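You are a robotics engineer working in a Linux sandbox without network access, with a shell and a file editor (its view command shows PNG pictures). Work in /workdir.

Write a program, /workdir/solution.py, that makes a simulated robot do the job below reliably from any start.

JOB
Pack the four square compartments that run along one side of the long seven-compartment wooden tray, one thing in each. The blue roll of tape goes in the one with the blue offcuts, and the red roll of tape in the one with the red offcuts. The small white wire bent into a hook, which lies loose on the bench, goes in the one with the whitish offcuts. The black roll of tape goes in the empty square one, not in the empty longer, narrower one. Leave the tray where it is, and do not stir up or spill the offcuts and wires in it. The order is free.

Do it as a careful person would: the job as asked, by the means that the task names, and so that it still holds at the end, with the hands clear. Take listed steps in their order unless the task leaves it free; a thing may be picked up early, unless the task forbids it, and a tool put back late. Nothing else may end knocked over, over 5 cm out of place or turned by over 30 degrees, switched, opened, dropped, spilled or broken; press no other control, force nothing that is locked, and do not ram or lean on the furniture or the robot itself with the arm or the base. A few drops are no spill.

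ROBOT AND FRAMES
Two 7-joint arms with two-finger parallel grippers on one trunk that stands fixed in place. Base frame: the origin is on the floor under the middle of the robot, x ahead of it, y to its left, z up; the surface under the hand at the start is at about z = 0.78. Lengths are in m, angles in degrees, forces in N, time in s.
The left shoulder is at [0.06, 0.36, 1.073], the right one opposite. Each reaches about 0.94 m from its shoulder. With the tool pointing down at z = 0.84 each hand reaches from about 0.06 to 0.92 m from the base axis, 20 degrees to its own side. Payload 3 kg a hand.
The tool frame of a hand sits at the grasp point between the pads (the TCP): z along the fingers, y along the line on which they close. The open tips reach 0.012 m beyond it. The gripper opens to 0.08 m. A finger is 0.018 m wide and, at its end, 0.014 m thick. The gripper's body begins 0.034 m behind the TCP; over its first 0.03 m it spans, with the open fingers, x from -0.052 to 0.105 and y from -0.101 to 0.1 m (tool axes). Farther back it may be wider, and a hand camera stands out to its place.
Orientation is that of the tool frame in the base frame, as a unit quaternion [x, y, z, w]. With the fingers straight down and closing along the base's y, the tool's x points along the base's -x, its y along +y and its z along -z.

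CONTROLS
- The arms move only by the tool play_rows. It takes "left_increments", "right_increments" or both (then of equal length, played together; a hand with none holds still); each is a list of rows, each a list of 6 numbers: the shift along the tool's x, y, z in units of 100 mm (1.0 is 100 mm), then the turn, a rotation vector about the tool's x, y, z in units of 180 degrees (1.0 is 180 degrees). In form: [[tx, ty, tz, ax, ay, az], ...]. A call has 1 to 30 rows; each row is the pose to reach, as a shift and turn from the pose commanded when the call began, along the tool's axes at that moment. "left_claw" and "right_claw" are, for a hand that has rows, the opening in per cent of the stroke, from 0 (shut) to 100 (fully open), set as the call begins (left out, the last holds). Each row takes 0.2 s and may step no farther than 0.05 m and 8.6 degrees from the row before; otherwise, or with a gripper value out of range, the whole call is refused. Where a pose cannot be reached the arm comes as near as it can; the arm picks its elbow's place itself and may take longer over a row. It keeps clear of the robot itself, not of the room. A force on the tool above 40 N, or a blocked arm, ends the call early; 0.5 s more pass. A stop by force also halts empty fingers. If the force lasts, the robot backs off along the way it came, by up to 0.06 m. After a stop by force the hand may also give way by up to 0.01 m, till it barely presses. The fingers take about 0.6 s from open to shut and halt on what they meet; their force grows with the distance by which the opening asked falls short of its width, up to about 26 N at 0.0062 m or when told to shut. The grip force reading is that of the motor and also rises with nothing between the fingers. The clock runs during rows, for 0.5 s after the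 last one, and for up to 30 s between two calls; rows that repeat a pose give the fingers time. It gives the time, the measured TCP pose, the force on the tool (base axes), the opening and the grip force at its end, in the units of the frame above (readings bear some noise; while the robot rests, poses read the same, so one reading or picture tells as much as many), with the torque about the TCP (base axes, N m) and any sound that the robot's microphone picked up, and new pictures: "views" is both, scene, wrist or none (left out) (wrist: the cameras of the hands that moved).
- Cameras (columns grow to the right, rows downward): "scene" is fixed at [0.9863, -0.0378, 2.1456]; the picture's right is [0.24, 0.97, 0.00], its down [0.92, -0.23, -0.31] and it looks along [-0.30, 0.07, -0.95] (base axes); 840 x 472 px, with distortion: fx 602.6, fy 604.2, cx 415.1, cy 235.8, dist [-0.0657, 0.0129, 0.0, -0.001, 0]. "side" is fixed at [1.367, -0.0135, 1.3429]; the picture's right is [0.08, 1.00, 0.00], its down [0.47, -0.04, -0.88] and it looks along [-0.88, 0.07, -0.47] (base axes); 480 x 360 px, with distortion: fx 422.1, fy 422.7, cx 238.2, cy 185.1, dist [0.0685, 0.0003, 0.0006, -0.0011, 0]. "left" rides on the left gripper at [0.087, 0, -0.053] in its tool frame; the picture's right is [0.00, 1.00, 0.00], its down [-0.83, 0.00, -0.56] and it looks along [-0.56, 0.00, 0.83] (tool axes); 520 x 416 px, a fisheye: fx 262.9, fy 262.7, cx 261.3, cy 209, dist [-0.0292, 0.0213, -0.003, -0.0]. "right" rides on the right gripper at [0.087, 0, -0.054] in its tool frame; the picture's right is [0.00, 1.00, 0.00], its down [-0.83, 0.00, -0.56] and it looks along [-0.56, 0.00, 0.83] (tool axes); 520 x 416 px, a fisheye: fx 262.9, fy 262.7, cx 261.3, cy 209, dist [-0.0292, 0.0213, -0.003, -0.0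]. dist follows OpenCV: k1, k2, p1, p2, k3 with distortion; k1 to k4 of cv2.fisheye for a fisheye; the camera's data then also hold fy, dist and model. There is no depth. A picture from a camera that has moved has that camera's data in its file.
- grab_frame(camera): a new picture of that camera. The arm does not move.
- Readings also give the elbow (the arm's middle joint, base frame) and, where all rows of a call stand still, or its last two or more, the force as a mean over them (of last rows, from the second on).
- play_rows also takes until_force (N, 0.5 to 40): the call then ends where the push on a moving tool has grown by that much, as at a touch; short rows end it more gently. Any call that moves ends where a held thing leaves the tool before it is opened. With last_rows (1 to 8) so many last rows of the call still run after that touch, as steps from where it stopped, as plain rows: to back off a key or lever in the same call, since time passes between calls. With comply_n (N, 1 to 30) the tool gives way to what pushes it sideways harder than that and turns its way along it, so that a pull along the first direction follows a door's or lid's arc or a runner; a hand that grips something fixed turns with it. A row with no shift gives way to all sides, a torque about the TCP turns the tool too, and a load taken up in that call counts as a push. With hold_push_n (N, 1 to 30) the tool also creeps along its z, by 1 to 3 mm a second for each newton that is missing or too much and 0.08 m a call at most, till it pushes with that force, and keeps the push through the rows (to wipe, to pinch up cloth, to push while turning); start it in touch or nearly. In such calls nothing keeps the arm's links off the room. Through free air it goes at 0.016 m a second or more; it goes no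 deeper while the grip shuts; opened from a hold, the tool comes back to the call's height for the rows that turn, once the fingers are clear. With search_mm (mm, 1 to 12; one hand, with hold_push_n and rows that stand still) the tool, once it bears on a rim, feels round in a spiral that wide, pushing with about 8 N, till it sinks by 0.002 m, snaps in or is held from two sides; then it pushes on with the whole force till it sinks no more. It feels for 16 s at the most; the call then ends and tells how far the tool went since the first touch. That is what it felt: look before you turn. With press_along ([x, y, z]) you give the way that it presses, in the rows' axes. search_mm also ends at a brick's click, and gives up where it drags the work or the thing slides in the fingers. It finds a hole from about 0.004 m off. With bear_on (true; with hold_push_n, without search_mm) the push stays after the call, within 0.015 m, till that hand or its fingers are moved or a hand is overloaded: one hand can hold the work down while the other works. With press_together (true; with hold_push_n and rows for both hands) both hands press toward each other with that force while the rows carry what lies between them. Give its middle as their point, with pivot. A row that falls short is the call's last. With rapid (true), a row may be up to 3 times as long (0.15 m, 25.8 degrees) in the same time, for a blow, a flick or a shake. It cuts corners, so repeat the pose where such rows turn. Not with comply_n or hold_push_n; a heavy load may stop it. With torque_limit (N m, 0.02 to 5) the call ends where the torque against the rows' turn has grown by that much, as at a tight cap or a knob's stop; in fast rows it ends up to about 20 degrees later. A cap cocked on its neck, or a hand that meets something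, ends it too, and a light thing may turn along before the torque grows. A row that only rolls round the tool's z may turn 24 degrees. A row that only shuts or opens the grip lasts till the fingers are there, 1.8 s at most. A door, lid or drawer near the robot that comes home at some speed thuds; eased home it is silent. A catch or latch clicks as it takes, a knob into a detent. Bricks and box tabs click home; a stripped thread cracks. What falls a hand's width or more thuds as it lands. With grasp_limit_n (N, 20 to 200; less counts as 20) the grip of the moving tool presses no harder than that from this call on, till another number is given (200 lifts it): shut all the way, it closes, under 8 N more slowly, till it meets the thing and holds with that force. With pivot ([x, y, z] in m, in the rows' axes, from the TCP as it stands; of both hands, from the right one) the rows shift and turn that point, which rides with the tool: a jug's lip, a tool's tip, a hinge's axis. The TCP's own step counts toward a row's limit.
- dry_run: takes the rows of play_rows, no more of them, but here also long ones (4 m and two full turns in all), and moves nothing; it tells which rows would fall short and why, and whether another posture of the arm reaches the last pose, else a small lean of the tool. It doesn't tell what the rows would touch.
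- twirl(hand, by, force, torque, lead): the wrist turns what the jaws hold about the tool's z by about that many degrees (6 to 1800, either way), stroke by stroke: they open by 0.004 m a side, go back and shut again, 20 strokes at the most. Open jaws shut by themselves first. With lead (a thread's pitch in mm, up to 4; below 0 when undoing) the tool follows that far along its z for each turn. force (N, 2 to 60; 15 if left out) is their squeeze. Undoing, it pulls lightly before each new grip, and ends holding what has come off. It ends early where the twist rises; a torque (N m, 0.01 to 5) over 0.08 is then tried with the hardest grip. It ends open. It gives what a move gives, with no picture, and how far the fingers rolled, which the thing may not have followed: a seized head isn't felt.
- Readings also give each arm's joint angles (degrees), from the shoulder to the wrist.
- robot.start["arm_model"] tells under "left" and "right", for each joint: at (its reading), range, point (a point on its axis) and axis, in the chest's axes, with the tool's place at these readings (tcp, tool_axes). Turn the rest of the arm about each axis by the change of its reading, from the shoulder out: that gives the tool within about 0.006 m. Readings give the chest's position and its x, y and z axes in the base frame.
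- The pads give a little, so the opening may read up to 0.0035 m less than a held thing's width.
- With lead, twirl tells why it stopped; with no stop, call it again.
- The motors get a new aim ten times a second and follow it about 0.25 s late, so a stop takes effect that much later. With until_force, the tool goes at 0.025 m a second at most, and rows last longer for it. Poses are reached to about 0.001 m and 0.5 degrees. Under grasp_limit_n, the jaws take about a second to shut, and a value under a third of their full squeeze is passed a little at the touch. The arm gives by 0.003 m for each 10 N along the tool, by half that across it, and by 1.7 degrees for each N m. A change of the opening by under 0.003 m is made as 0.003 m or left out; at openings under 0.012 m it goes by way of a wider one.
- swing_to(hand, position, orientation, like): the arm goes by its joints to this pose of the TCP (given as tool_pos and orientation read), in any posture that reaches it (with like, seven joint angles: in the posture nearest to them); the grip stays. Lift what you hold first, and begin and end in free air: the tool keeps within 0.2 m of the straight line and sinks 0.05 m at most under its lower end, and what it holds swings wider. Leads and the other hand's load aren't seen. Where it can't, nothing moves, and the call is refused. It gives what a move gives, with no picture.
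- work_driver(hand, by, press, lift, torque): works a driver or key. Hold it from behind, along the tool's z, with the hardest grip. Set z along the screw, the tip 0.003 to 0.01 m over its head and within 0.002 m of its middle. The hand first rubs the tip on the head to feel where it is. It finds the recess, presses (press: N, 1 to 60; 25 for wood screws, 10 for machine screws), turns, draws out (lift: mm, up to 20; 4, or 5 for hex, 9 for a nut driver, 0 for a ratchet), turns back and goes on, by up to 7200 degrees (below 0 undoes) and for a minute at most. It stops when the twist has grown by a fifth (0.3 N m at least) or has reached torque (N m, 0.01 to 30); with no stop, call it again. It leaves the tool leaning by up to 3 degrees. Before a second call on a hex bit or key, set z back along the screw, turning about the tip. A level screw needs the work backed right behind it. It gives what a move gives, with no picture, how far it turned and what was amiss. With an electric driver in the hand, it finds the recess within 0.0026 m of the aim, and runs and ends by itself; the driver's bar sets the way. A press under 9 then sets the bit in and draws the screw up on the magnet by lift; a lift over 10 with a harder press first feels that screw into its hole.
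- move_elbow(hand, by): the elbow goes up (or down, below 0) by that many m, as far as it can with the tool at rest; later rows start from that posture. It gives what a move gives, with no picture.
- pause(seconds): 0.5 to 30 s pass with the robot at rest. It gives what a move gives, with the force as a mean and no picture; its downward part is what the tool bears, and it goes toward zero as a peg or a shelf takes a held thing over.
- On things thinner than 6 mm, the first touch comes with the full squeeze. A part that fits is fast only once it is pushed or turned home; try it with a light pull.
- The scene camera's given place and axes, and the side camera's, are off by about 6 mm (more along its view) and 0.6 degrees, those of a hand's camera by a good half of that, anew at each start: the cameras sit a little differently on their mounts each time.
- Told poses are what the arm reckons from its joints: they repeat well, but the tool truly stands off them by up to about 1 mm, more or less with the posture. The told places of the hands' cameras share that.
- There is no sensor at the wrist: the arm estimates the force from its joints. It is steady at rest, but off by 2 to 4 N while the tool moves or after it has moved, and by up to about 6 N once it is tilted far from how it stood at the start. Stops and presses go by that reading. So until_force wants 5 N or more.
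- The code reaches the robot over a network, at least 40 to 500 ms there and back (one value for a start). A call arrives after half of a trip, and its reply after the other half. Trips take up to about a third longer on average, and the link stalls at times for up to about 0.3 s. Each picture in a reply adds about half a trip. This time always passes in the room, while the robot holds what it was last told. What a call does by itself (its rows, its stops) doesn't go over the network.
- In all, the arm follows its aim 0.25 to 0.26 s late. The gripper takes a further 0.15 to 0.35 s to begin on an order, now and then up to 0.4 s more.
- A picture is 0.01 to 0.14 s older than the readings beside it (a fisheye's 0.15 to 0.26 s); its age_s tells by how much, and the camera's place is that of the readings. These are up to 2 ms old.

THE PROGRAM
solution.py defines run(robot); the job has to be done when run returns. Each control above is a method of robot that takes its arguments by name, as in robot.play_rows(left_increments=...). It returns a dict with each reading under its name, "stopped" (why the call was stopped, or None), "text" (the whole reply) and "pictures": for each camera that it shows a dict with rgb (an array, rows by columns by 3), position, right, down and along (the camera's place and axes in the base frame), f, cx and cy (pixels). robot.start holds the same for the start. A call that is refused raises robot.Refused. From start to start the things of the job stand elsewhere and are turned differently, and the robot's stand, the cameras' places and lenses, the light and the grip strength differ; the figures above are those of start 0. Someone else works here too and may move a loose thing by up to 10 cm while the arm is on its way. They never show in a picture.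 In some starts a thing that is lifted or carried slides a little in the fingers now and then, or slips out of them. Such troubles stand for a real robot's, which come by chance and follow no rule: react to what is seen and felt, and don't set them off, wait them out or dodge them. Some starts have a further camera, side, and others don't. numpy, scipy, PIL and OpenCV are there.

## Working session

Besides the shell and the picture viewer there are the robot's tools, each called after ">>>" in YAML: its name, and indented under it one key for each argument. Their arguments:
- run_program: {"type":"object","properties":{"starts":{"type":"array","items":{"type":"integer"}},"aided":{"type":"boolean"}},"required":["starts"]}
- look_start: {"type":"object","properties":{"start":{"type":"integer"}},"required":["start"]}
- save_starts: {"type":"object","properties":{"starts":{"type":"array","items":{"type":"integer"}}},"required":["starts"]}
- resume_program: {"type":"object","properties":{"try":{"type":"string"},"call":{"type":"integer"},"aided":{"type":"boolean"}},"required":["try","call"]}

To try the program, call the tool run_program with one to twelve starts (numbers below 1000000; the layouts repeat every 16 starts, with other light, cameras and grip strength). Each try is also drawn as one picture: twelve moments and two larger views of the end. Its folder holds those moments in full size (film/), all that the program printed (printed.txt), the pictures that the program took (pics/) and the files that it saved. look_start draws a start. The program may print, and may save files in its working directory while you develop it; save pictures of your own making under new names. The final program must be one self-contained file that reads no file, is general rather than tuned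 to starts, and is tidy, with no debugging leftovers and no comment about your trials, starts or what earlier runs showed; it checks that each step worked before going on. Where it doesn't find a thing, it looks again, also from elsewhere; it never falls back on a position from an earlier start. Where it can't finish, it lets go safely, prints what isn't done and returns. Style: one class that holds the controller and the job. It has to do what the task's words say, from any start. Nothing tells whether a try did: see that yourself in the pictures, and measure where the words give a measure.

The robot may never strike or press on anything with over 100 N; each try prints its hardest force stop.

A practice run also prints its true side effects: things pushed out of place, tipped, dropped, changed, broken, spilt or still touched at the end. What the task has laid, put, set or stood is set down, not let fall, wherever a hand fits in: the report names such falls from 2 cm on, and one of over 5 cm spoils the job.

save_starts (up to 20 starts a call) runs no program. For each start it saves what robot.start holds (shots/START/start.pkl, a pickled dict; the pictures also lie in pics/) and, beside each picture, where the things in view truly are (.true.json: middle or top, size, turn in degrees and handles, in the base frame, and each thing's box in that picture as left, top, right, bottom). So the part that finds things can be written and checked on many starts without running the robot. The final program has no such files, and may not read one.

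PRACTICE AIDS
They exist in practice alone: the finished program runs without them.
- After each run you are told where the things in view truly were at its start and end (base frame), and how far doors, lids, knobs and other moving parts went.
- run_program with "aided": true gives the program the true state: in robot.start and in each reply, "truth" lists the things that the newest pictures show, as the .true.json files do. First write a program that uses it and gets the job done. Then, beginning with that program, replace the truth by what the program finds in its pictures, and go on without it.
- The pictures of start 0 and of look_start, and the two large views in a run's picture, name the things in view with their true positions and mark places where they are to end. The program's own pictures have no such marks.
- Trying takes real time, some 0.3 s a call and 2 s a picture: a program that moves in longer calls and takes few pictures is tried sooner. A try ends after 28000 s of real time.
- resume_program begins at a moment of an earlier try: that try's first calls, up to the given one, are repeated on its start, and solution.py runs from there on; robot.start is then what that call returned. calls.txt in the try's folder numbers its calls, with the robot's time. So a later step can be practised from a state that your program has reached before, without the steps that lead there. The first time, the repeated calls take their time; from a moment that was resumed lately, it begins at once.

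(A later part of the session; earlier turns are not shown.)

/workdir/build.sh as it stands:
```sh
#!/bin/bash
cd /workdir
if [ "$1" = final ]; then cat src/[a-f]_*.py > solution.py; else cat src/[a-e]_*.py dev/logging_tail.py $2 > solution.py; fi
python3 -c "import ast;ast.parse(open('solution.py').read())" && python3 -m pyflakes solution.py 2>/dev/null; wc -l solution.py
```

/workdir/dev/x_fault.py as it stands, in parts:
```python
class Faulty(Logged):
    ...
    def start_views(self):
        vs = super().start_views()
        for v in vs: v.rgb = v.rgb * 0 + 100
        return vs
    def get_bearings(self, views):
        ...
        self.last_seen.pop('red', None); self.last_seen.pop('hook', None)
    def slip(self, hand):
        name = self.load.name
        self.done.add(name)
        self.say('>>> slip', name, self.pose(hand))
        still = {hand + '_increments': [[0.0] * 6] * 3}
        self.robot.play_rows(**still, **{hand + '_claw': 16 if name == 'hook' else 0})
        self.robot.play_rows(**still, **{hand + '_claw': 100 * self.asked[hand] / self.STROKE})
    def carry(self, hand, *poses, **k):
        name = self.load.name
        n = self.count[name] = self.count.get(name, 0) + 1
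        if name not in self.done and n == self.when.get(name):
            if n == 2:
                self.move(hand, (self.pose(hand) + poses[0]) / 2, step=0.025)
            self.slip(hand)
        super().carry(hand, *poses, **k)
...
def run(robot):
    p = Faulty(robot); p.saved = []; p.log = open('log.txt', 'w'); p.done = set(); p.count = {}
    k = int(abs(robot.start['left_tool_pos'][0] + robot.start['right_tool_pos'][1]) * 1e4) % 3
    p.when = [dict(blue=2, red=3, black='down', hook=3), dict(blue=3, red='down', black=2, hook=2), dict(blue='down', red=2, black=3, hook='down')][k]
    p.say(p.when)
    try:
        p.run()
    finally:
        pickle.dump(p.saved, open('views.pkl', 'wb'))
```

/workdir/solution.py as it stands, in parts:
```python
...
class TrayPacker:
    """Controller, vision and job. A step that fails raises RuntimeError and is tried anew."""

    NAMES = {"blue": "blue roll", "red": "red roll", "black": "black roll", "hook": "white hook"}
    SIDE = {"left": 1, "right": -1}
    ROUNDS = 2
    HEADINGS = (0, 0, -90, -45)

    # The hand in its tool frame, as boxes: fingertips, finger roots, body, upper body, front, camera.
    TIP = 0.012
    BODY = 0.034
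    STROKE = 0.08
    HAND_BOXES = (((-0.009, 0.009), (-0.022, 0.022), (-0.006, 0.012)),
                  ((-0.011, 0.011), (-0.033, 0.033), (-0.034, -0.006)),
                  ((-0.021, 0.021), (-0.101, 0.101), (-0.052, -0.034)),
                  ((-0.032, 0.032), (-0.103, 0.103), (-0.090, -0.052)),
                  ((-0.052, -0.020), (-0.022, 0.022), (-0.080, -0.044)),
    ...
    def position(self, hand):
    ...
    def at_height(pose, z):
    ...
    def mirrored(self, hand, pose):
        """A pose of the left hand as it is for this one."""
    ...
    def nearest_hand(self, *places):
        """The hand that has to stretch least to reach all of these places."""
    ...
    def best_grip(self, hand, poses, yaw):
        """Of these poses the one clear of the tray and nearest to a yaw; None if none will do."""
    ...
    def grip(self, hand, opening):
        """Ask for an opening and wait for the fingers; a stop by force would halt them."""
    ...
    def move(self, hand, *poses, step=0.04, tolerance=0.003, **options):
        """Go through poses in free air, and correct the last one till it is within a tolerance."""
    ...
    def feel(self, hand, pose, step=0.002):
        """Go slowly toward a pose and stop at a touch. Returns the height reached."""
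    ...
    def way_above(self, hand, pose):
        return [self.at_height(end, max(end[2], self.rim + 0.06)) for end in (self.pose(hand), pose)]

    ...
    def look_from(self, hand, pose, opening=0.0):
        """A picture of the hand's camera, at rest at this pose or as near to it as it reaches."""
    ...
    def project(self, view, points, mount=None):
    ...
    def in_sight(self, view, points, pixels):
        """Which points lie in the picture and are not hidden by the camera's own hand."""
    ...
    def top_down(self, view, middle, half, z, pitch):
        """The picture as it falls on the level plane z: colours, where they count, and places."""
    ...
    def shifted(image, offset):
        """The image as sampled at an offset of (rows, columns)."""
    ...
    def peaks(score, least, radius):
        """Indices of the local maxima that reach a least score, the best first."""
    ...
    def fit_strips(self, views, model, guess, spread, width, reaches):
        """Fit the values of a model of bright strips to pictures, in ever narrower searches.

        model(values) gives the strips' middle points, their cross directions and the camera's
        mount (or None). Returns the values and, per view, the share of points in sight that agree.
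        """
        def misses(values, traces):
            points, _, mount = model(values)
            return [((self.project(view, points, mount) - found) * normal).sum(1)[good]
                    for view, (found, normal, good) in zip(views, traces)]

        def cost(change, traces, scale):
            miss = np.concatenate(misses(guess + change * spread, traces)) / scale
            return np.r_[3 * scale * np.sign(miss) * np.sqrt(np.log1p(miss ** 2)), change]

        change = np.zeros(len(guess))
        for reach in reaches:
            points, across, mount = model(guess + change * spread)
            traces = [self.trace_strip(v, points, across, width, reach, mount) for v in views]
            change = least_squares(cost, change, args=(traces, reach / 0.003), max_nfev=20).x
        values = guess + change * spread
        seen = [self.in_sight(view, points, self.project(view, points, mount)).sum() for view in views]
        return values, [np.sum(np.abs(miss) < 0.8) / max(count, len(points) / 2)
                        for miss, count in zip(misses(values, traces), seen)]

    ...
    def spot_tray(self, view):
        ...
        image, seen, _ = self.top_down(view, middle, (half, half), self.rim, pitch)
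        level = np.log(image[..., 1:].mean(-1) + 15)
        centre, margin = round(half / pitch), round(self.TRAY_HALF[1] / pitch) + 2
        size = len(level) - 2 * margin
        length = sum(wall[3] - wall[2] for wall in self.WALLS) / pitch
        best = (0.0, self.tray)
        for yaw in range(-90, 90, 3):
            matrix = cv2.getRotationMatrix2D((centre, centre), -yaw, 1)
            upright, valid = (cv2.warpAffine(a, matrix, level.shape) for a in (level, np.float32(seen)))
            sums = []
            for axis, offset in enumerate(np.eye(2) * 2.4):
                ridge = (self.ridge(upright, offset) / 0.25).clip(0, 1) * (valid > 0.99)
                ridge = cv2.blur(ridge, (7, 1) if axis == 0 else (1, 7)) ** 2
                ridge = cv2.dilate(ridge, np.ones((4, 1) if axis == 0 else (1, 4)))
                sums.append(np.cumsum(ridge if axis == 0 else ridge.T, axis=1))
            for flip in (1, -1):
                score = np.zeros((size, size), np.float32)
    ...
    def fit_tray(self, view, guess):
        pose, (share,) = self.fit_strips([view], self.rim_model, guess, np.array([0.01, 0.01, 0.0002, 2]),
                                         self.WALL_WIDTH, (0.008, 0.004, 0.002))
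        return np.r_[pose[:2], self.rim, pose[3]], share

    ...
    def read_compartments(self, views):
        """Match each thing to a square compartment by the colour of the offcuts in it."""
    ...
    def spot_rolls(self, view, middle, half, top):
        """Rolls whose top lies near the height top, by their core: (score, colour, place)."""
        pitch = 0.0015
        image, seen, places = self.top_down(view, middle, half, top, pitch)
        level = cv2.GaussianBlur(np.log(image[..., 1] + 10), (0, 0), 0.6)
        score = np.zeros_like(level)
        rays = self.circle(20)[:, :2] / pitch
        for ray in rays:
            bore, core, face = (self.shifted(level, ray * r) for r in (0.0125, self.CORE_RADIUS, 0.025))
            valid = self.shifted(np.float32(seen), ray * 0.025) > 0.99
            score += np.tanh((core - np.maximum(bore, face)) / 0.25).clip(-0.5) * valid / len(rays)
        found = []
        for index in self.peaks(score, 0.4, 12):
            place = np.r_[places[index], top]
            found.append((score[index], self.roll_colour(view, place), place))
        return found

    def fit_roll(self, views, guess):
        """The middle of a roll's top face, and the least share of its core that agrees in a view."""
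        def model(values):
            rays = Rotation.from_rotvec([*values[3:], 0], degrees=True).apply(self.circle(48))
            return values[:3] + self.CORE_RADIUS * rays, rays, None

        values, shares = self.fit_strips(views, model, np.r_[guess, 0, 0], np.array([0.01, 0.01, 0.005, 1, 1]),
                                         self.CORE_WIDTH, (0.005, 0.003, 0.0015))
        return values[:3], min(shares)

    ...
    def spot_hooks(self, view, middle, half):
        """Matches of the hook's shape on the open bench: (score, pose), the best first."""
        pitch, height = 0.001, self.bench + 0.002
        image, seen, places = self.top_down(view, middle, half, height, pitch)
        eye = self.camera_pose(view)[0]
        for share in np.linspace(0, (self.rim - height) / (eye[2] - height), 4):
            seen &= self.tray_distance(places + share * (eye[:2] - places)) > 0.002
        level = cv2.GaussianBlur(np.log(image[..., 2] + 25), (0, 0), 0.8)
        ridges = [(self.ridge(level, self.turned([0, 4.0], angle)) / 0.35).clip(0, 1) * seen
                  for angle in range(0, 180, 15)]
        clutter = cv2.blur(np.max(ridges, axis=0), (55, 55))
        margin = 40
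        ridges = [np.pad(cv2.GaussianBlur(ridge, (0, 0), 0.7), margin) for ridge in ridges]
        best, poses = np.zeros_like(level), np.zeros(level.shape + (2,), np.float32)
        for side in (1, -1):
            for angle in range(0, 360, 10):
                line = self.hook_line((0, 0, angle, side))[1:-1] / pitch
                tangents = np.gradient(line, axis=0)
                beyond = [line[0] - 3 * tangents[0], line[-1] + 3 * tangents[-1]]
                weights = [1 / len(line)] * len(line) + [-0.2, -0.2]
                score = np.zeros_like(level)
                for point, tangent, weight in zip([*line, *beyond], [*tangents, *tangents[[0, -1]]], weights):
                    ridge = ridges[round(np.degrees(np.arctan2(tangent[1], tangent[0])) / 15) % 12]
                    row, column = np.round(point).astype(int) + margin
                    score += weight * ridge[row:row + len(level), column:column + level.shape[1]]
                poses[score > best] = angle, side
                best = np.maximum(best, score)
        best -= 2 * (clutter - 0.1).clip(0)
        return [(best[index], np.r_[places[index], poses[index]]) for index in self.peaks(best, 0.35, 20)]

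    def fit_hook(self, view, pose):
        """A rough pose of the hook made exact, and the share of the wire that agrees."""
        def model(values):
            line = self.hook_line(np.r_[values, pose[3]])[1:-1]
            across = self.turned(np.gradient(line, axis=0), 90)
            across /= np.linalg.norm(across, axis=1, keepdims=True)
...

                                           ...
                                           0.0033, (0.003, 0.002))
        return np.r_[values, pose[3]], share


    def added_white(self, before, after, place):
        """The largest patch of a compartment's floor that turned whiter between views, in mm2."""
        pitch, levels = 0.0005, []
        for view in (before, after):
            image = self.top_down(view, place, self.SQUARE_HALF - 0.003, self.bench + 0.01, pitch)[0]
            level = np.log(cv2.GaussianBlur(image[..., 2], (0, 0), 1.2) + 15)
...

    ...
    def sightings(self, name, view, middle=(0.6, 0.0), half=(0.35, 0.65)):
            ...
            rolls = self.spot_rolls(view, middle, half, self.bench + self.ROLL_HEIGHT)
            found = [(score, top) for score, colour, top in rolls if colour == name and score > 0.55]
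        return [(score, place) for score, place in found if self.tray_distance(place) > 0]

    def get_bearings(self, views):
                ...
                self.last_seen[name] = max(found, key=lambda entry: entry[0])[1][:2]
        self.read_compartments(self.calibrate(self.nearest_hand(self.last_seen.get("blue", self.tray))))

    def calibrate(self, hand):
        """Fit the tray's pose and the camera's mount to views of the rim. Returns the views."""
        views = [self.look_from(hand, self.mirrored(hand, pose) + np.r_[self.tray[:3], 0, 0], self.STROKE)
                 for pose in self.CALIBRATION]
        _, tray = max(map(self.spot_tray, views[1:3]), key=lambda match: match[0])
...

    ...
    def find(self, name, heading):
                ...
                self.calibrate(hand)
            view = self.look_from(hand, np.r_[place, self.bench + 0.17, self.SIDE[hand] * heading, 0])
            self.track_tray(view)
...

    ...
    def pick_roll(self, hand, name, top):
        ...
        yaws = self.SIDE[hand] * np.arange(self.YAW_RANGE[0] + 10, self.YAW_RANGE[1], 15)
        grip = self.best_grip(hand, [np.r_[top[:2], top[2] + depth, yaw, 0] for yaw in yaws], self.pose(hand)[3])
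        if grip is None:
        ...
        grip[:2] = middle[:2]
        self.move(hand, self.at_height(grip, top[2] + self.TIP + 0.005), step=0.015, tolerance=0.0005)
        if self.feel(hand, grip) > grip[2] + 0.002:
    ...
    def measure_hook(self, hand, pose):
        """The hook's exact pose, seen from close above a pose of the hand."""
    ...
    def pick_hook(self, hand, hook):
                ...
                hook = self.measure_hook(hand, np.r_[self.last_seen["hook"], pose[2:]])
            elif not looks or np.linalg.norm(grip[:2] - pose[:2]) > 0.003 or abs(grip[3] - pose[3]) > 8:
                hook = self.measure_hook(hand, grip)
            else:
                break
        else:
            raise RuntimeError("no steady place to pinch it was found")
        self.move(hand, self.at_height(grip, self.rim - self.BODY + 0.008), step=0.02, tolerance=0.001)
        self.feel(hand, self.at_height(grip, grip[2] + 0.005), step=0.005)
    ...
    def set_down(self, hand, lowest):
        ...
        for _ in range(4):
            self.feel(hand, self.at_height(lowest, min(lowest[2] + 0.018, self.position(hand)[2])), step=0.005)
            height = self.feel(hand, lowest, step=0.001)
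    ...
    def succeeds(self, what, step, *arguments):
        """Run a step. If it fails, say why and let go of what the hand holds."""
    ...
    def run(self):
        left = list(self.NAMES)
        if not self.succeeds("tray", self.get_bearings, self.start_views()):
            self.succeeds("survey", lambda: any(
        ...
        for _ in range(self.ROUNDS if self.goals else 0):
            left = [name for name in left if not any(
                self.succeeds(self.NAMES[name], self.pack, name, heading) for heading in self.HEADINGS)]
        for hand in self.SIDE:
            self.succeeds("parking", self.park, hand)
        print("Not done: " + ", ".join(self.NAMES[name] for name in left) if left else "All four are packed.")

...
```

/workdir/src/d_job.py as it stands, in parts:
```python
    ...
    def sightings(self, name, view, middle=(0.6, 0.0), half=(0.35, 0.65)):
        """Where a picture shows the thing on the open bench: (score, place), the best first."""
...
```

```bash
cd /workdir && python3 - <<'EOF'
import glob
def sub(old,new,count=1):
    hits=[f for f in glob.glob('src/*.py') if old in open(f).read()]
    assert len(hits)==1,(old,hits)
    s=open(hits[0]).read(); assert s.count(old)==count,(old,s.count(old))
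    open(hits[0],'w').write(s.replace(old,new))
sub("# The hand in its tool frame, as boxes: fingertips, finger roots, body, upper body, front, camera.",
    "# The hand in its tool frame. Boxes: fingertips, finger roots, body, upper body, front, camera.")
sub("        return [self.at_height(end, max(end[2], self.rim + 0.06)) for end in (self.pose(hand), pose)]",
    "        ends = (self.pose(hand), pose)\n        return [self.at_height(end, max(end[2], self.rim + 0.06)) for end in ends]")
sub("        seen = [self.in_sight(view, points, self.project(view, points, mount)).sum() for view in views]",
    "        seen = [self.in_sight(v, points, self.project(v, points, mount)).sum() for v in views]")
sub("            upright, valid = (cv2.warpAffine(a, matrix, level.shape) for a in (level, np.float32(seen)))",
    "            upright = cv2.warpAffine(level, matrix, level.shape)\n            valid = cv2.warpAffine(np.float32(seen), matrix, level.shape)")
sub("""        pose, (share,) = self.fit_strips([view], self.rim_model, guess, np.array([0.01, 0.01, 0.0002, 2]),
                                         self.WALL_WIDTH, (0.008, 0.004, 0.002))""",
"""        spread = np.array([0.01, 0.01, 0.0002, 2])
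        pose, (share,) = self.fit_strips([view], self.rim_model, guess, spread,
                                         self.WALL_WIDTH, (0.008, 0.004, 0.002))""")
sub("            bore, core, face = (self.shifted(level, ray * r) for r in (0.0125, self.CORE_RADIUS, 0.025))",
    "            bore, core, face = (self.shifted(level, ray * radius)\n                                for radius in (0.0125, self.CORE_RADIUS, 0.025))")
sub('"""The middle of a roll\'s top face, and the least share of its core that agrees in a view."""',
    '"""The middle of a roll\'s top face, and the share of its core that agrees in all views."""')
sub("        values, shares = self.fit_strips(views, model, np.r_[guess, 0, 0], np.array([0.01, 0.01, 0.005, 1, 1]),",
    "        spread = np.array([0.01, 0.01, 0.005, 1, 1])\n        values, shares = self.fit_strips(views, model, np.r_[guess, 0, 0], spread,")
sub("""                beyond = [line[0] - 3 * tangents[0], line[-1] + 3 * tangents[-1]]
                weights = [1 / len(line)] * len(line) + [-0.2, -0.2]
                score = np.zeros_like(level)
                for point, tangent, weight in zip([*line, *beyond], [*tangents, *tangents[[0, -1]]], weights):
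""","""                probes = [(point, tangent, 1 / len(line)) for point, tangent in zip(line, tangents)]
                probes += [(line[end] + steps * tangents[end], tangents[end], -0.2)
                           for end, steps in ((0, -3), (-1, 3))]
                score = np.zeros_like(level)
                for point, tangent, weight in probes:
""")
sub("        return [(best[index], np.r_[places[index], poses[index]]) for index in self.peaks(best, 0.35, 20)]",
    "        return [(best[at], np.r_[places[at], poses[at]]) for at in self.peaks(best, 0.35, 20)]")
sub("""        return np.r_[values, pose[3]], share


""","""        return np.r_[values, pose[3]], share

""")
sub("""        pitch, levels = 0.0005, []
        for view in (before, after):
            image = self.top_down(view, place, self.SQUARE_HALF - 0.003, self.bench + 0.01, pitch)[0]""",
"""        pitch, half, levels = 0.0005, self.SQUARE_HALF - 0.003, []
        for view in (before, after):
            image = self.top_down(view, place, half, self.bench + 0.01, pitch)[0]""")
sub("            found = [(score, top) for score, colour, top in rolls if colour == name and score > 0.55]",
    "            found = [(score, at) for score, colour, at in rolls if colour == name and score > 0.55]")
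sub("""        self.read_compartments(self.calibrate(self.nearest_hand(self.last_seen.get("blue", self.tray))))""",
"""        hand = self.nearest_hand(self.last_seen.get("blue", self.tray))
        self.read_compartments(self.calibrate(hand))""")
sub("""        views = [self.look_from(hand, self.mirrored(hand, pose) + np.r_[self.tray[:3], 0, 0], self.STROKE)
                 for pose in self.CALIBRATION]""",
"""        poses = self.mirrored(hand, self.CALIBRATION) + np.r_[self.tray[:3], 0, 0]
        views = [self.look_from(hand, pose, self.STROKE) for pose in poses]""")
sub("""        values, shares = self.fit_strips(
            views, self.rim_model, np.r_[tray, np.zeros(6)], np.r_[0.02, 0.02, 0.003, 3, self.MOUNT_SPREAD],
            self.WALL_WIDTH, (0.014, 0.008, 0.004, 0.002))""",
"""        spread = np.r_[0.02, 0.02, 0.003, 3, self.MOUNT_SPREAD]
        values, shares = self.fit_strips(views, self.rim_model, np.r_[tray, np.zeros(6)], spread,
                                         self.WALL_WIDTH, (0.014, 0.008, 0.004, 0.002))""")
sub("            view = self.look_from(hand, np.r_[place, self.bench + 0.17, self.SIDE[hand] * heading, 0])",
    "            yaw = self.SIDE[hand] * heading\n            view = self.look_from(hand, np.r_[place, self.bench + 0.17, yaw, 0])")
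sub("        grip = self.best_grip(hand, [np.r_[top[:2], top[2] + depth, yaw, 0] for yaw in yaws], self.pose(hand)[3])",
    "        poses = [np.r_[top[:2], top[2] + depth, yaw, 0] for yaw in yaws]\n        grip = self.best_grip(hand, poses, self.pose(hand)[3])")
sub("        self.move(hand, self.at_height(grip, top[2] + self.TIP + 0.005), step=0.015, tolerance=0.0005)",
    "        above = self.at_height(grip, top[2] + self.TIP + 0.005)\n        self.move(hand, above, step=0.015, tolerance=0.0005)")
sub("""            elif not looks or np.linalg.norm(grip[:2] - pose[:2]) > 0.003 or abs(grip[3] - pose[3]) > 8:
                hook = self.measure_hook(hand, grip)
            else:
                break
""","""            elif looks and np.hypot(*(grip - pose)[:2]) <= 0.003 and abs(grip[3] - pose[3]) <= 8:
                break
            else:
                hook = self.measure_hook(hand, grip)
""")
sub("        self.move(hand, self.at_height(grip, self.rim - self.BODY + 0.008), step=0.02, tolerance=0.001)",
    "        above = self.at_height(grip, self.rim - self.BODY + 0.008)\n        self.move(hand, above, step=0.02, tolerance=0.001)")
sub("            self.feel(hand, self.at_height(lowest, min(lowest[2] + 0.018, self.position(hand)[2])), step=0.005)",
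    "            near = self.at_height(lowest, min(lowest[2] + 0.018, self.position(hand)[2]))\n            self.feel(hand, near, step=0.005)")
sub("""        left = list(self.NAMES)
""","""        to_do = list(self.NAMES)
""")
sub("""            left = [name for name in left if not any(
                self.succeeds(self.NAMES[name], self.pack, name, heading) for heading in self.HEADINGS)]
""","""            for name in list(to_do):
                if any(self.succeeds(self.NAMES[name], self.pack, name, heading)
                       for heading in self.HEADINGS):
                    to_do.remove(name)
""")
sub("""        print("Not done: " + ", ".join(self.NAMES[name] for name in left) if left else "All four are packed.")""",
"""        if to_do:
            print("Not packed:", ", ".join(self.NAMES[name] for name in to_do))
        else:
            print("All four are packed.")""")
EOF
./build.sh final; awk 'length>100 {print FILENAME":"FNR": "length": "$0}' src/*.py; python3 -m pyflakes solution.py; for c in $(grep -oE "^    [A-Z_]+ =" solution.py | tr -d ' ='); do n=$(grep -c "self\.$c\b" solution.py); [ $n -eq 0 ] && echo unused $c; done; for f in $(grep -oE "^    def [a-z_]+" solution.py | awk '{print $2}'); do n=$(grep -c "self\.$f\b" solution.py); [ $n -eq 0 ] && echo unused $f; done; diff <(cat src_012/[a-f]_*.py) solution.py | head -250
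```

```text
901 solution.py
unused ROLL_RADIUS
unused __init__
unused run
14c14
< from scipy.ndimage import gaussian_filter1d, map_coordinates
---
> from scipy.ndimage import gaussian_filter1d, label, map_coordinates
27c27
<     # The hand in its tool frame, as boxes: fingertips, finger roots, body, upper body, front, camera.
---
>     # The hand in its tool frame. Boxes: fingertips, finger roots, body, upper body, front, camera.
92c92
<         self.lifted = set()
---
>         self.brought = set()
242c242,243
<         return [self.at_height(end, max(end[2], self.rim + 0.06)) for end in (self.pose(hand), pose)]
---
>         ends = (self.pose(hand), pose)
>         return [self.at_height(end, max(end[2], self.rim + 0.06)) for end in ends]
397c398
<         seen = [self.in_sight(view, points, self.project(view, points, mount)).sum() for view in views]
---
>         seen = [self.in_sight(v, points, self.project(v, points, mount)).sum() for v in views]
414c415,416
<             upright, valid = (cv2.warpAffine(a, matrix, level.shape) for a in (level, np.float32(seen)))
---
>             upright = cv2.warpAffine(level, matrix, level.shape)
>             valid = cv2.warpAffine(np.float32(seen), matrix, level.shape)
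447c449,450
<         pose, (share,) = self.fit_strips([view], self.rim_model, guess, np.array([0.01, 0.01, 0.0002, 2]),
---
>         spread = np.array([0.01, 0.01, 0.0002, 2])
>         pose, (share,) = self.fit_strips([view], self.rim_model, guess, spread,
516c519,520
<             bore, core, face = (self.shifted(level, ray * r) for r in (0.0125, self.CORE_RADIUS, 0.025))
---
>             bore, core, face = (self.shifted(level, ray * radius)
>                                 for radius in (0.0125, self.CORE_RADIUS, 0.025))
526c530
<         """The middle of a roll's top face, and the least share of its core that agrees in a view."""
---
>         """The middle of a roll's top face, and the share of its core that agrees in all views."""
531c535,536
<         values, shares = self.fit_strips(views, model, np.r_[guess, 0, 0], np.array([0.01, 0.01, 0.005, 1, 1]),
---
>         spread = np.array([0.01, 0.01, 0.005, 1, 1])
>         values, shares = self.fit_strips(views, model, np.r_[guess, 0, 0], spread,
557,558c562,564
<                 beyond = [line[0] - 3 * tangents[0], line[-1] + 3 * tangents[-1]]
<                 weights = [1 / len(line)] * len(line) + [-0.2, -0.2]
---
>                 probes = [(point, tangent, 1 / len(line)) for point, tangent in zip(line, tangents)]
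>                 probes += [(line[end] + steps * tangents[end], tangents[end], -0.2)
>                            for end, steps in ((0, -3), (-1, 3))]
560c566
<                 for point, tangent, weight in zip([*line, *beyond], [*tangents, *tangents[[0, -1]]], weights):
---
>                 for point, tangent, weight in probes:
567c573
<         return [(best[index], np.r_[places[index], poses[index]]) for index in self.peaks(best, 0.35, 20)]
---
>         return [(best[at], np.r_[places[at], poses[at]]) for at in self.peaks(best, 0.35, 20)]
582d587
< 
584,585c589,590
<         """The area on a compartment's floor that has turned whiter between two views, in mm2."""
<         levels = []
---
>         """The largest patch of a compartment's floor that turned whiter between views, in mm2."""
>         pitch, half, levels = 0.0005, self.SQUARE_HALF - 0.003, []
587c592
<             image = self.top_down(view, place, self.SQUARE_HALF - 0.003, self.bench + 0.01, 0.0005)[0]
---
>             image = self.top_down(view, place, half, self.bench + 0.01, pitch)[0]
590c595,596
<         return np.sum(levels[1] - cv2.dilate(levels[0], np.ones((3, 3))) > 0.25) / 4
---
>         patches, _ = label(levels[1] - cv2.dilate(levels[0], np.ones((5, 5))) > 0.2)
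>         return np.bincount(patches.ravel())[1:].max(initial=0) * (1000 * pitch) ** 2
613c619
<             found = [(score, top) for score, colour, top in rolls if colour == name and score > 0.55]
---
>             found = [(score, at) for score, colour, at in rolls if colour == name and score > 0.55]
625c631,632
<         self.read_compartments(self.calibrate(self.nearest_hand(self.last_seen.get("blue", self.tray))))
---
>         hand = self.nearest_hand(self.last_seen.get("blue", self.tray))
>         self.read_compartments(self.calibrate(hand))
629,630c636,637
<         views = [self.look_from(hand, self.mirrored(hand, pose) + np.r_[self.tray[:3], 0, 0], self.STROKE)
<                  for pose in self.CALIBRATION]
---
>         poses = self.mirrored(hand, self.CALIBRATION) + np.r_[self.tray[:3], 0, 0]
>         views = [self.look_from(hand, pose, self.STROKE) for pose in poses]
632,634c639,641
<         values, shares = self.fit_strips(
<             views, self.rim_model, np.r_[tray, np.zeros(6)], np.r_[0.02, 0.02, 0.003, 3, self.MOUNT_SPREAD],
<             self.WALL_WIDTH, (0.014, 0.008, 0.004, 0.002))
---
>         spread = np.r_[0.02, 0.02, 0.003, 3, self.MOUNT_SPREAD]
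>         values, shares = self.fit_strips(views, self.rim_model, np.r_[tray, np.zeros(6)], spread,
>                                          self.WALL_WIDTH, (0.014, 0.008, 0.004, 0.002))
655c662,663
<             view = self.look_from(hand, np.r_[place, self.bench + 0.17, self.SIDE[hand] * heading, 0])
---
>             yaw = self.SIDE[hand] * heading
>             view = self.look_from(hand, np.r_[place, self.bench + 0.17, yaw, 0])
671d678
<         self.lifted.add(name)
678c685,686
<         grip = self.best_grip(hand, [np.r_[top[:2], top[2] + depth, yaw, 0] for yaw in yaws], self.pose(hand)[3])
---
>         poses = [np.r_[top[:2], top[2] + depth, yaw, 0] for yaw in yaws]
>         grip = self.best_grip(hand, poses, self.pose(hand)[3])
689c697,698
<         self.move(hand, self.at_height(grip, top[2] + self.TIP + 0.005), step=0.015, tolerance=0.0005)
---
>         above = self.at_height(grip, top[2] + self.TIP + 0.005)
>         self.move(hand, above, step=0.015, tolerance=0.0005)
743,745c752
<             elif not looks or np.linalg.norm(grip[:2] - pose[:2]) > 0.003 or abs(grip[3] - pose[3]) > 8:
<                 hook = self.measure_hook(hand, grip)
<             else:
---
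>             elif looks and np.hypot(*(grip - pose)[:2]) <= 0.003 and abs(grip[3] - pose[3]) <= 8:
746a754,755
>             else:
>                 hook = self.measure_hook(hand, grip)
749c758,759
<         self.move(hand, self.at_height(grip, self.rim - self.BODY + 0.008), step=0.02, tolerance=0.001)
---
>         above = self.at_height(grip, self.rim - self.BODY + 0.008)
>         self.move(hand, above, step=0.02, tolerance=0.001)
780a791
>         self.brought.add(name)
797c808,809
<             self.feel(hand, self.at_height(lowest, min(lowest[2] + 0.018, self.position(hand)[2])), step=0.005)
---
>             near = self.at_height(lowest, min(lowest[2] + 0.018, self.position(hand)[2]))
>             self.feel(hand, near, step=0.005)
838c850
<             return self.added_white(self.bare_square, view, goal) > 60
---
>             return self.added_white(self.bare_square, view, goal) > 30
847c859
<         if name in self.lifted and self.is_packed(name):
---
>         if name in self.brought and self.is_packed(name):
871c883
<         left = list(self.NAMES)
---
>         to_do = list(self.NAMES)
876,877c888,891
<             left = [name for name in left if not any(
<                 self.succeeds(self.NAMES[name], self.pack, name, heading) for heading in self.HEADINGS)]
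---
>             for name in list(to_do):
>                 if any(self.succeeds(self.NAMES[name], self.pack, name, heading)
>                        for heading in self.HEADINGS):
>                     to_do.remove(name)
880c894,897
<         print("Not done: " + ", ".join(self.NAMES[name] for name in left) if left else "All four are packed.")
---
>         if to_do:
>             print("Not packed:", ", ".join(self.NAMES[name] for name in to_do))
>         else:
>             print("All four are packed.")
python3.13: No module named pyflakes
```

```bash
cd /workdir && sed -i '/^    ROLL_RADIUS = /d' src/a_head.py && python3 - <<'EOF'
s=open('dev/x_fault.py').read()
s=s.replace("""    p.when = [dict(blue=2, red=3, black='down', hook=3), dict(blue=3, red='down', black=2, hook=2), dict(blue='down', red=2, black=3, hook='down')][k]""",
"""    p.when = [dict(blue=2, hook=4), dict(black=4, hook=2), dict(red=4, hook='down')][k]
    p.blind = k == 2""")
s=s.replace("""            if n == 2:
""","""            if n in (2, 4):
""")
s=s.replace("""    def slip(self, hand):""","""    def sightings(self, name, *a):
        return [] if self.blind and name == 'black' else super().sightings(name, *a)
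    def slip(self, hand):""")
s=s.replace("""        vs = super().start_views()
        for v in vs: v.rgb = v.rgb * 0 + 100
        return vs""","""        return super().start_views()""")
open('dev/x_fault2.py','w').write(s)
EOF
./build.sh dev dev/x_fault2.py
```

```text
977 solution.py
```

>>> run_program:
  starts: [1,2,7,10,15]

```text
start 1: the program ran to its end; ended at 854 s after 422 calls; force stops 0; side effects: none; picture: runs/015_start1/film.png
truly, at the start (base frame, m): insulating tape middle [0.655, 0.399, 0.789], turned 162.0 degrees; empty square compartment top [0.645, 0.165, 0.784], turned 0.0 degrees; hooked white wire middle [0.501, 0.255, 0.782], turned -8.0 degrees; white offcut compartment top [0.645, 0.085, 0.784], turned 0.0 degrees; insulating tape middle [0.492, -0.107, 0.789], turned 101.0 degrees; red offcut compartment top [0.645, 0.009, 0.784], turned 0.0 degrees; insulating tape middle [0.51, -0.328, 0.789], turned -149.0 degrees; blue offcut compartment top [0.645, -0.067, 0.784], turned 0.0 degrees; short blue wire middle [0.703, 0.08, 0.823], turned 69.0 degrees; short blue wire middle [0.708, 0.074, 0.829], turned 142.0 degrees; short blue wire middle [0.656, -0.062, 0.793], turned 74.0 degrees; short blue wire middle [0.713, 0.064, 0.831], turned 135.0 degrees; short blue wire middle [0.711, 0.058, 0.83], turned 120.0 degrees; short blue wire middle [0.719, 0.073, 0.828], turned 124.0 degrees; short red wire middle [0.724, 0.094, 0.821], turned 43.0 degrees; short red wire middle [0.724, 0.09, 0.821], turned 88.0 degrees
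truly, at the end (base frame, m): insulating tape middle [0.655, 0.399, 0.789], turned 162.0 degrees; empty square compartment top [0.645, 0.165, 0.784], turned 0.0 degrees; hooked white wire middle [0.661, 0.084, 0.789], turned 25.0 degrees; white offcut compartment top [0.645, 0.085, 0.784], turned 0.0 degrees; insulating tape middle [0.566, -0.287, 0.811], turned -91.0 degrees; red offcut compartment top [0.645, 0.009, 0.784], turned 0.0 degrees; insulating tape middle [0.643, -0.065, 0.801], turned -145.0 degrees; blue offcut compartment top [0.645, -0.067, 0.784], turned 0.0 degrees
truly, parts that move: pliers handle turns from 0 (shut) to 30 (open) degrees: 0 at the start, 0 to 0 on the way, 0 at the end
blue roll: it is not lying where it was just seen
red roll: it slipped from the fingers
red roll: it is nowhere in sight
red roll: it is nowhere in sight
red roll: it is nowhere in sight
black roll: it is nowhere in sight
black roll: it is nowhere in sight
black roll: it is nowhere in sight
black roll: it is nowhere in sight
white hook: it slipped from the fingers
red roll: it is nowhere in sight
red roll: it is nowhere in sight
red roll: it is nowhere in sight
red roll: it is nowhere in sight
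black roll: it is nowhere in sight
black roll: it is nowhere in sight
black roll: it is nowhere in sight
black roll: it is nowhere in sight
Not packed: red roll, black roll

start 2: the program ran to its end; ended at 294 s after 167 calls; force stops 0; side effects: none; picture: runs/015_start2/film.png
truly, at the start (base frame, m): insulating tape middle [0.559, 0.405, 0.789], turned -161.0 degrees; empty square compartment top [0.695, 0.115, 0.784], turned 0.0 degrees; hooked white wire middle [0.622, 0.338, 0.782], turned -16.0 degrees; white offcut compartment top [0.695, 0.035, 0.784], turned 0.0 degrees; insulating tape middle [0.528, -0.3, 0.789], turned -41.0 degrees; red offcut compartment top [0.695, -0.041, 0.784], turned 0.0 degrees; insulating tape middle [0.525, -0.194, 0.789], turned 98.0 degrees; blue offcut compartment top [0.695, -0.117, 0.784], turned 0.0 degrees; white insulation offcut middle [0.685, 0.056, 0.789], turned 45.0 degrees; white insulation offcut middle [0.705, 0.055, 0.791], turned 94.0 degrees; blue insulation offcut middle [0.673, -0.118, 0.788], turned 144.0 degrees; blue insulation offcut middle [0.676, -0.123, 0.786], turned 36.0 degrees; white insulation offcut middle [0.708, 0.045, 0.792], turned 59.0 degrees; white insulation offcut middle [0.711, 0.049, 0.789], turned 82.0 degrees; blue insulation offcut middle [0.68, -0.113, 0.786], turned -6.0 degrees; white insulation offcut middle [0.699, 0.04, 0.789], turned 79.0 degrees
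truly, at the end (base frame, m): insulating tape middle [0.696, 0.116, 0.793], turned -22.0 degrees; empty square compartment top [0.695, 0.115, 0.784], turned 0.0 degrees; hooked white wire middle [0.685, 0.037, 0.787], turned -94.0 degrees; white offcut compartment top [0.695, 0.035, 0.784], turned 0.0 degrees; insulating tape middle [0.697, -0.04, 0.805], turned -36.0 degrees; red offcut compartment top [0.695, -0.041, 0.784], turned 0.0 degrees; insulating tape middle [0.69, -0.116, 0.8], turned 95.0 degrees; blue offcut compartment top [0.695, -0.117, 0.784], turned 0.0 degrees
truly, parts that move: tester power switch turns from -7 (shut) to 7 (open) degrees: -7 at the start, -7 to -7 on the way, -7 at the end
black roll: it slipped from the fingers
white hook: it slipped from the fingers
All four are packed.

start 7: the program ran to its end; ended at 334 s after 168 calls; force stops 0; side effects: none; picture: runs/015_start7/film.png
truly, at the start (base frame, m): insulating tape middle [0.502, 0.309, 0.789], turned -178.0 degrees; empty square compartment top [0.695, 0.115, 0.784], turned 0.0 degrees; hooked white wire middle [0.517, 0.104, 0.782], turned -162.0 degrees; white offcut compartment top [0.695, 0.035, 0.784], turned 0.0 degrees; insulating tape middle [0.53, 0.03, 0.789], turned 118.0 degrees; red offcut compartment top [0.695, -0.041, 0.784], turned 0.0 degrees; insulating tape middle [0.573, -0.435, 0.789], turned 128.0 degrees; blue offcut compartment top [0.695, -0.117, 0.784], turned 0.0 degrees; blue insulation offcut middle [0.698, -0.145, 0.786], turned 17.0 degrees; blue insulation offcut middle [0.705, -0.149, 0.786], turned 15.0 degrees; short blue wire middle [0.706, -0.112, 0.793], turned 74.0 degrees; blue insulation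 offcut middle [0.698, -0.114, 0.79], turned 95.0 degrees; short red wire middle [0.795, -0.366, 0.782], turned -116.0 degrees; blue insulation offcut middle [0.689, -0.098, 0.788], turned 50.0 degrees; blue insulation offcut middle [0.707, -0.098, 0.79], turned 67.0 degrees; red insulation offcut middle [0.704, -0.057, 0.791], turned 96.0 degrees
truly, at the end (base frame, m): insulating tape middle [0.695, 0.116, 0.793], turned -23.0 degrees; empty square compartment top [0.695, 0.115, 0.784], turned 0.0 degrees; hooked white wire middle [0.695, 0.045, 0.792], turned -91.0 degrees; white offcut compartment top [0.695, 0.035, 0.784], turned 0.0 degrees; insulating tape middle [0.696, -0.04, 0.805], turned 119.0 degrees; red offcut compartment top [0.695, -0.041, 0.784], turned 0.0 degrees; insulating tape middle [0.693, -0.116, 0.801], turned 126.0 degrees; blue offcut compartment top [0.695, -0.117, 0.784], turned 0.0 degrees
truly, parts that move: pliers handle turns from 0 (shut) to 30 (open) degrees: 0 at the start, 0 to 0 on the way, 0 at the end
blue roll: it is not lying where it was just seen
black roll: it slipped from the fingers
white hook: it slipped from the fingers
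All four are packed.

start 10: the program ran to its end; ended at 411 s after 209 calls; force stops 0; side effects: none; picture: runs/015_start10/film.png
truly, at the start (base frame, m): insulating tape middle [0.62, 0.405, 0.789], turned -112.0 degrees; empty square compartment top [0.695, 0.065, 0.784], turned 0.0 degrees; hooked white wire middle [0.536, 0.288, 0.782], turned 159.0 degrees; white offcut compartment top [0.695, -0.015, 0.784], turned 0.0 degrees; insulating tape middle [0.572, -0.037, 0.789], turned 116.0 degrees; red offcut compartment top [0.695, -0.091, 0.784], turned 0.0 degrees; insulating tape middle [0.723, -0.278, 0.789], turned 55.0 degrees; blue offcut compartment top [0.695, -0.167, 0.784], turned 0.0 degrees; blue insulation offcut middle [0.673, -0.168, 0.788], turned 144.0 degrees; blue insulation offcut middle [0.676, -0.173, 0.786], turned 36.0 degrees; blue insulation offcut middle [0.68, -0.163, 0.786], turned -6.0 degrees; blue insulation offcut middle [0.693, -0.163, 0.79], turned 89.0 degrees; red insulation offcut middle [0.681, -0.109, 0.788], turned 122.0 degrees; blue insulation offcut middle [0.698, -0.164, 0.79], turned 95.0 degrees; short blue wire middle [0.706, -0.162, 0.793], turned 74.0 degrees; blue insulation offcut middle [0.698, -0.195, 0.786], turned 17.0 degrees
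truly, at the end (base frame, m): insulating tape middle [0.694, 0.064, 0.793], turned -25.0 degrees; empty square compartment top [0.695, 0.065, 0.784], turned 0.0 degrees; hooked white wire middle [0.683, -0.013, 0.788], turned 1.0 degrees; white offcut compartment top [0.695, -0.015, 0.784], turned 0.0 degrees; insulating tape middle [0.692, -0.094, 0.804], turned 119.0 degrees; red offcut compartment top [0.695, -0.091, 0.784], turned 0.0 degrees; insulating tape middle [0.692, -0.166, 0.801], turned -26.0 degrees; blue offcut compartment top [0.695, -0.167, 0.784], turned 0.0 degrees
truly, parts that move: tester power switch turns from -7 (shut) to 7 (open) degrees: -7 at the start, -7 to -7 on the way, -7 at the end; grey switch third rocker turns from -7 (shut) to 7 (open) degrees: -7 at the start, -7 to -7 on the way, -7 at the end; grey switch second rocker turns from -7 (shut) to 7 (open) degrees: -7 at the start, -7 to -7 on the way, -7 at the end; pliers handle turns from 0 (shut) to 30 (open) degrees: 0 at the start, 0 to 0 on the way, 0 at the end
black roll: it is not lying where it was just seen
black roll: it slipped from the fingers
white hook: it slipped from the fingers
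white hook: it is not lying where it was just seen
white hook: it is nowhere in sight
All four are packed.

start 15: the program ran to its end; ended at 509 s after 276 calls; force stops 0; side effects: none; picture: runs/015_start15/film.png
truly, at the start (base frame, m): insulating tape middle [0.697, 0.257, 0.789], turned -128.0 degrees; empty square compartment top [0.695, 0.115, 0.784], turned 0.0 degrees; hooked white wire middle [0.604, 0.087, 0.782], turned 4.0 degrees; white offcut compartment top [0.695, 0.036, 0.784], turned 0.0 degrees; insulating tape middle [0.593, -0.153, 0.789], turned -54.0 degrees; red offcut compartment top [0.695, -0.041, 0.784], turned 0.0 degrees; insulating tape middle [0.584, -0.317, 0.789], turned 170.0 degrees; blue offcut compartment top [0.695, -0.117, 0.784], turned 0.0 degrees; blue insulation offcut middle [0.68, -0.112, 0.786], turned -6.0 degrees; blue insulation offcut middle [0.706, -0.127, 0.786], turned 73.0 degrees; short blue wire middle [0.706, -0.112, 0.793], turned 74.0 degrees; blue insulation offcut middle [0.698, -0.113, 0.79], turned 95.0 degrees; short red wire middle [0.795, -0.366, 0.782], turned -116.0 degrees; red insulation offcut middle [0.681, -0.059, 0.788], turned 122.0 degrees; red insulation offcut middle [0.704, -0.056, 0.791], turned 96.0 degrees; red insulation offcut middle [0.708, -0.054, 0.793], turned 96.0 degrees
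truly, at the end (base frame, m): insulating tape middle [0.697, 0.257, 0.789], turned -128.0 degrees; empty square compartment top [0.695, 0.115, 0.784], turned 0.0 degrees; hooked white wire middle [0.708, 0.028, 0.786], turned 35.0 degrees; white offcut compartment top [0.695, 0.035, 0.784], turned 0.0 degrees; insulating tape middle [0.695, -0.039, 0.805], turned 117.0 degrees; red offcut compartment top [0.695, -0.041, 0.784], turned 0.0 degrees; insulating tape middle [0.692, -0.116, 0.801], turned 170.0 degrees; blue offcut compartment top [0.695, -0.117, 0.784], turned 0.0 degrees
truly, parts that move: pliers handle turns from 0 (shut) to 30 (open) degrees: 0 at the start, 0 to 0 on the way, 0 at the end
red roll: it slipped from the fingers
black roll: it is nowhere in sight
black roll: it is nowhere in sight
black roll: it is nowhere in sight
black roll: it is nowhere in sight
white hook: it slipped from the fingers
black roll: it is nowhere in sight
black roll: it is nowhere in sight
black roll: it is nowhere in sight
black roll: it is nowhere in sight
Not packed: black roll
```

```bash
cd /workdir && grep -A200 "pack hook" runs/015_start10/log.txt | cut -c1-170 | head -90; grep -H "added white" runs/015_*/log.txt; grep -A6 ">>> slip red" runs/015_start15/log.txt | cut -c1-150; python3 dev/vw.py 015_start10 | tail -28
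```

```text
[ 215.8] === pack hook 0
[ 224.0]   fit fit_tray 35 [ 0.7298 -0.0503  0.8421 -0.0558] [0.99]
[ 228.7]   sight hook scene [(0.72, [0.541, 0.29, 160.0, 1.0])]
[ 233.1]   fit fit_tray 37 [ 0.7308 -0.0509  0.8441  0.1223] [0.95]
[ 233.1]   sight hook left [(0.93, [0.535, 0.286, 160.0, 1.0])]
[ 236.0]   sight hook left [(0.94, [0.535, 0.286, 160.0, 1.0])]
[ 236.0]   fit fit_hook 38 [  0.5343   0.2862 160.5552] [1.]
[ 239.2] feel/feel l [ 0.5272  0.2919  0.799  30.9625  0.2514] gap 0.014 F [-0.1, 1.4, 0.1] 
[ 241.8] feel/feel l [ 0.5263  0.2911  0.793  30.9625  0.2514] gap 0.014 F [-0.1, 2.0, 0.7] stopped in row 10 (left hand): the force on the tool changed by as much as 
[ 243.0] take_up/grip l [ 0.5263  0.2911  0.793  30.9625  0.2514] gap 0.0022 F [0.1, 1.8, 0.3] 
[ 244.4] carry/move l [ 0.5263  0.2915  0.8232 30.9625  0.2514] gap 0.0022 F [1.3, 2.1, 0.9] 
[ 246.5] carry/move l [ 0.5625  0.1377  0.8227 -7.1098  0.0071] gap 0.0022 F [-0.7, 2.9, 0.3] 
[ 246.5] >>> slip hook [ 0.5625  0.1377  0.8227 -7.1098  0.0071]
[ 251.8] carry/move l [  0.5978  -0.0157   0.8233 -45.0281  -0.062 ] gap 0.0 F [-0.3, 2.3, 0.2] 
[ 251.8] !!! FAILED white hook
[ 251.8] === pack hook 0
[ 261.2]   fit fit_tray 39 [ 0.7295 -0.0505  0.8422 -0.1085] [0.98]
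[ 261.2]   sight hook right [(0.96, [0.575, 0.133, 320.0, -1.0])]
[ 265.4] feel/feel r [  0.6044   0.1211   0.8017 -15.7818  19.6725] gap 0.0 F [0.5, -1.5, 1.3] 
[ 268.4] feel/feel r [  0.6036   0.1213   0.7943 -16.1974  19.9851] gap 0.0 F [0.7, -1.3, 1.7] stopped in row 11 (right hand): the force on the tool changed by as much as
[ 270.8] feel/feel r [  0.5617   0.1342   0.7943 -16.2643  20.3878] gap 0.0 F [1.5, -1.2, 1.3] 
[ 274.4]   sight hook right [(0.95, [0.537, 0.134, 350.0, -1.0])]
[ 274.4]   fit fit_hook 40 [  0.5362   0.1348 345.3931] [1.]
[ 279.2]   sight hook right []
[ 279.2] !!! FAILED white hook
[ 279.2] === pack hook -90
[ 281.6]   fit fit_tray 42 [ 0.7281 -0.0512  0.8432 -0.2018] [0.44]
[ 281.6]   fit fit_tray 42 [ 0.6513  0.0977  0.8437 91.7165] [0.16]
[ 281.6]   sight hook right []
[ 287.4]   sight hook scene [(0.9, [0.544, 0.138, 350.0, -1.0])]
[ 293.6]   fit fit_tray 44 [ 0.7282 -0.0508  0.8432 -0.2262] [0.44]
[ 293.6]   fit fit_tray 44 [ 0.6531  0.099   0.8435 90.9111] [0.2]
[ 293.6]   sight hook right []
[ 303.0]   sight hook left [(0.92, [0.537, 0.133, 350.0, -1.0])]
[ 311.9]   fit fit_tray 46 [ 0.7279 -0.0512  0.8431 -0.3494] [0.47]
[ 311.9]   fit fit_tray 46 [ 0.6525  0.1013  0.8435 89.5284] [0.25]
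[ 311.9]   sight hook right []
[ 316.6]   sight hook right [(0.89, [0.536, 0.134, 340.0, -1.0])]
[ 322.1]   fit fit_tray 48 [ 0.728  -0.0512  0.8431 -0.1526] [0.46]
[ 322.1]   fit fit_tray 48 [ 0.728  -0.0512  0.8431 -0.1526] [0.46]
[ 322.1]   sight hook right []
[ 329.9]   sight hook left [(0.87, [0.539, 0.135, 350.0, -1.0])]
[ 338.3]   fit fit_tray 50 [ 0.7283 -0.0512  0.8431 -0.2312] [0.48]
[ 338.3]   fit fit_tray 50 [ 0.652   0.101   0.8439 89.6241] [0.3]
[ 338.3]   sight hook right []
[ 344.7]   sight hook right []
[ 351.7]   sight hook left [(0.9, [0.538, 0.132, 350.0, -1.0])]
[ 360.9]   fit fit_tray 53 [ 0.7284 -0.0511  0.8431 -0.2043] [0.47]
[ 360.9]   fit fit_tray 53 [ 0.6521  0.1012  0.8437 89.5858] [0.3]
[ 360.9]   sight hook right []
[ 365.6]   sight hook right []
[ 365.6] !!! FAILED white hook
[ 365.6] === pack hook -45
[ 370.7]   fit fit_tray 55 [ 0.7285 -0.0505  0.8423 -0.1568] [1.]
[ 370.7]   sight hook right [(0.95, [0.537, 0.134, 350.0, -1.0])]
[ 374.5]   sight hook right [(0.77, [0.538, 0.134, 350.0, -1.0])]
[ 374.5]   fit fit_hook 56 [  0.5376   0.1339 348.3669] [0.92]
[ 378.5] feel/feel r [  0.5291   0.1331   0.7988 117.7385  -0.0981] gap 0.014 F [0.4, -1.1, 1.2] 
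[ 381.5] feel/feel r [  0.5289   0.1336   0.7919 118.4066   0.    ] gap 0.014 F [-0.6, -1.1, 0.2] stopped in row 11 (right hand): the force on the tool changed by as much
[ 383.1] take_up/grip r [  0.5289   0.1337   0.7919 118.4066   0.    ] gap 0.0028 F [-0.5, -1.1, 0.3] 
[ 384.5] carry/move r [  0.5283   0.1325   0.8215 118.4066   0.    ] gap 0.0028 F [0.0, -0.1, -0.2] 
[ 389.5] carry/move r [  0.5972  -0.0144   0.822  -45.0283   0.0439] gap 0.0028 F [0.9, -0.5, 0.8] 
[ 390.5] carry/move r [  0.597   -0.0141   0.8698 -45.0283   0.0439] gap 0.0028 F [-0.7, -0.5, 0.4] 
[ 392.2] carry/move r [  0.6931  -0.015    0.8688 -45.2838   0.0175] gap 0.0028 F [1.0, -0.3, 0.4] 
[ 392.2]   fit fit_tray 57 [ 0.7297 -0.0504  0.8424 -0.142 ] [1.]
[ 393.3] carry/move r [  0.6944  -0.0143   0.8689 -45.2835  -0.1233] gap 0.0028 F [0.2, -0.5, 0.6] 
[ 395.5] feel/feel r [  0.6954  -0.0144   0.831  -45.2838   0.0175] gap 0.0028 F [-0.6, -0.6, 1.2] 
[ 399.9] feel/feel r [  0.6946  -0.0151   0.8126 -45.0281  -0.062 ] gap 0.0028 F [-0.1, -1.3, 2.0] 
[ 401.2] set_down/grip r [  0.6947  -0.0152   0.8127 -45.0281  -0.062 ] gap 0.0126 F [-0.1, -1.2, 2.1] 
[ 402.4] set_down/move r [  0.695   -0.0144   0.8353 -45.0282  -0.1058] gap 0.0126 F [0.5, -1.5, 0.6] 
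[ 403.9] set_down/grip r [  0.6949  -0.0145   0.8351 -45.0281  -0.062 ] gap 0.0 F [0.5, -1.4, 0.6] 
[ 406.9]   fit fit_tray 58 [ 0.7295 -0.0502  0.8419 -0.1017] [0.99]
[ 406.9]   added white 102.0
runs/015_start1/log.txt:[ 491.2]   added white 108.75
runs/015_start10/log.txt:[ 406.9]   added white 102.0
runs/015_start15/log.txt:[ 365.2]   added white 195.75
runs/015_start2/log.txt:[ 289.7]   added white 148.75
runs/015_start7/log.txt:[ 329.3]   added white 104.0
[  92.1] >>> slip red [ 0.6465 -0.0404  0.8809  0.0002  0.1146]
[  96.2] carry/move r [ 0.6955 -0.0409  0.88    0.0001  0.1146] gap 0.008 F [-0.3, 0.3, 0.4] 
[  96.2] !!! FAILED red roll
[  96.2] === pack red 0
[  98.0]   fit fit_tray 15 [ 0.7306  0.0003  0.8433 -0.0136] [1.]
[  99.7]   fit fit_tray 16 [ 0.7308  0.0003  0.8434 -0.0239] [1.]
[  99.7]   sight red right [(0.99, [0.608, -0.039, 0.8])]
31 183.9 left pack/pack/pick_roll
32 185.5 left pack/pack/pick_roll
33 201.9 left pack/pack/bring
34 215.8 left is_packed/inspect/look_from
35 224.0 right pack/inspect/look_from
36 228.7 scene find/candidates/survey
37 233.1 left pack/find/look_from
38 236.0 left pick_hook/measure_hook/look_from
39 261.2 right pack/find/look_from
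40 274.4 right pick_hook/measure_hook/look_from
41 279.2 right pick_hook/measure_hook/look_from
42 281.6 right pack/find/look_from
43 287.4 scene find/candidates/survey
44 293.6 right pack/find/look_from
45 303.0 left candidates/survey/look_from
46 311.9 right pack/find/look_from
47 316.6 right candidates/survey/look_from
48 322.1 right pack/find/look_from
49 329.9 left candidates/survey/look_from
50 338.3 right pack/find/look_from
51 344.7 right candidates/survey/look_from
52 351.7 left candidates/survey/look_from
53 360.9 right pack/find/look_from
54 365.6 right candidates/survey/look_from
55 370.7 right pack/find/look_from
56 374.5 right pick_hook/measure_hook/look_from
57 392.2 right pack/pack/bring
58 406.9 right is_packed/inspect/look_from
```

```bash
cd /workdir && python3 dev/vw.py 015_start10 3 1.0 39 40 41 42 55 56
```

```text
(no output)
```

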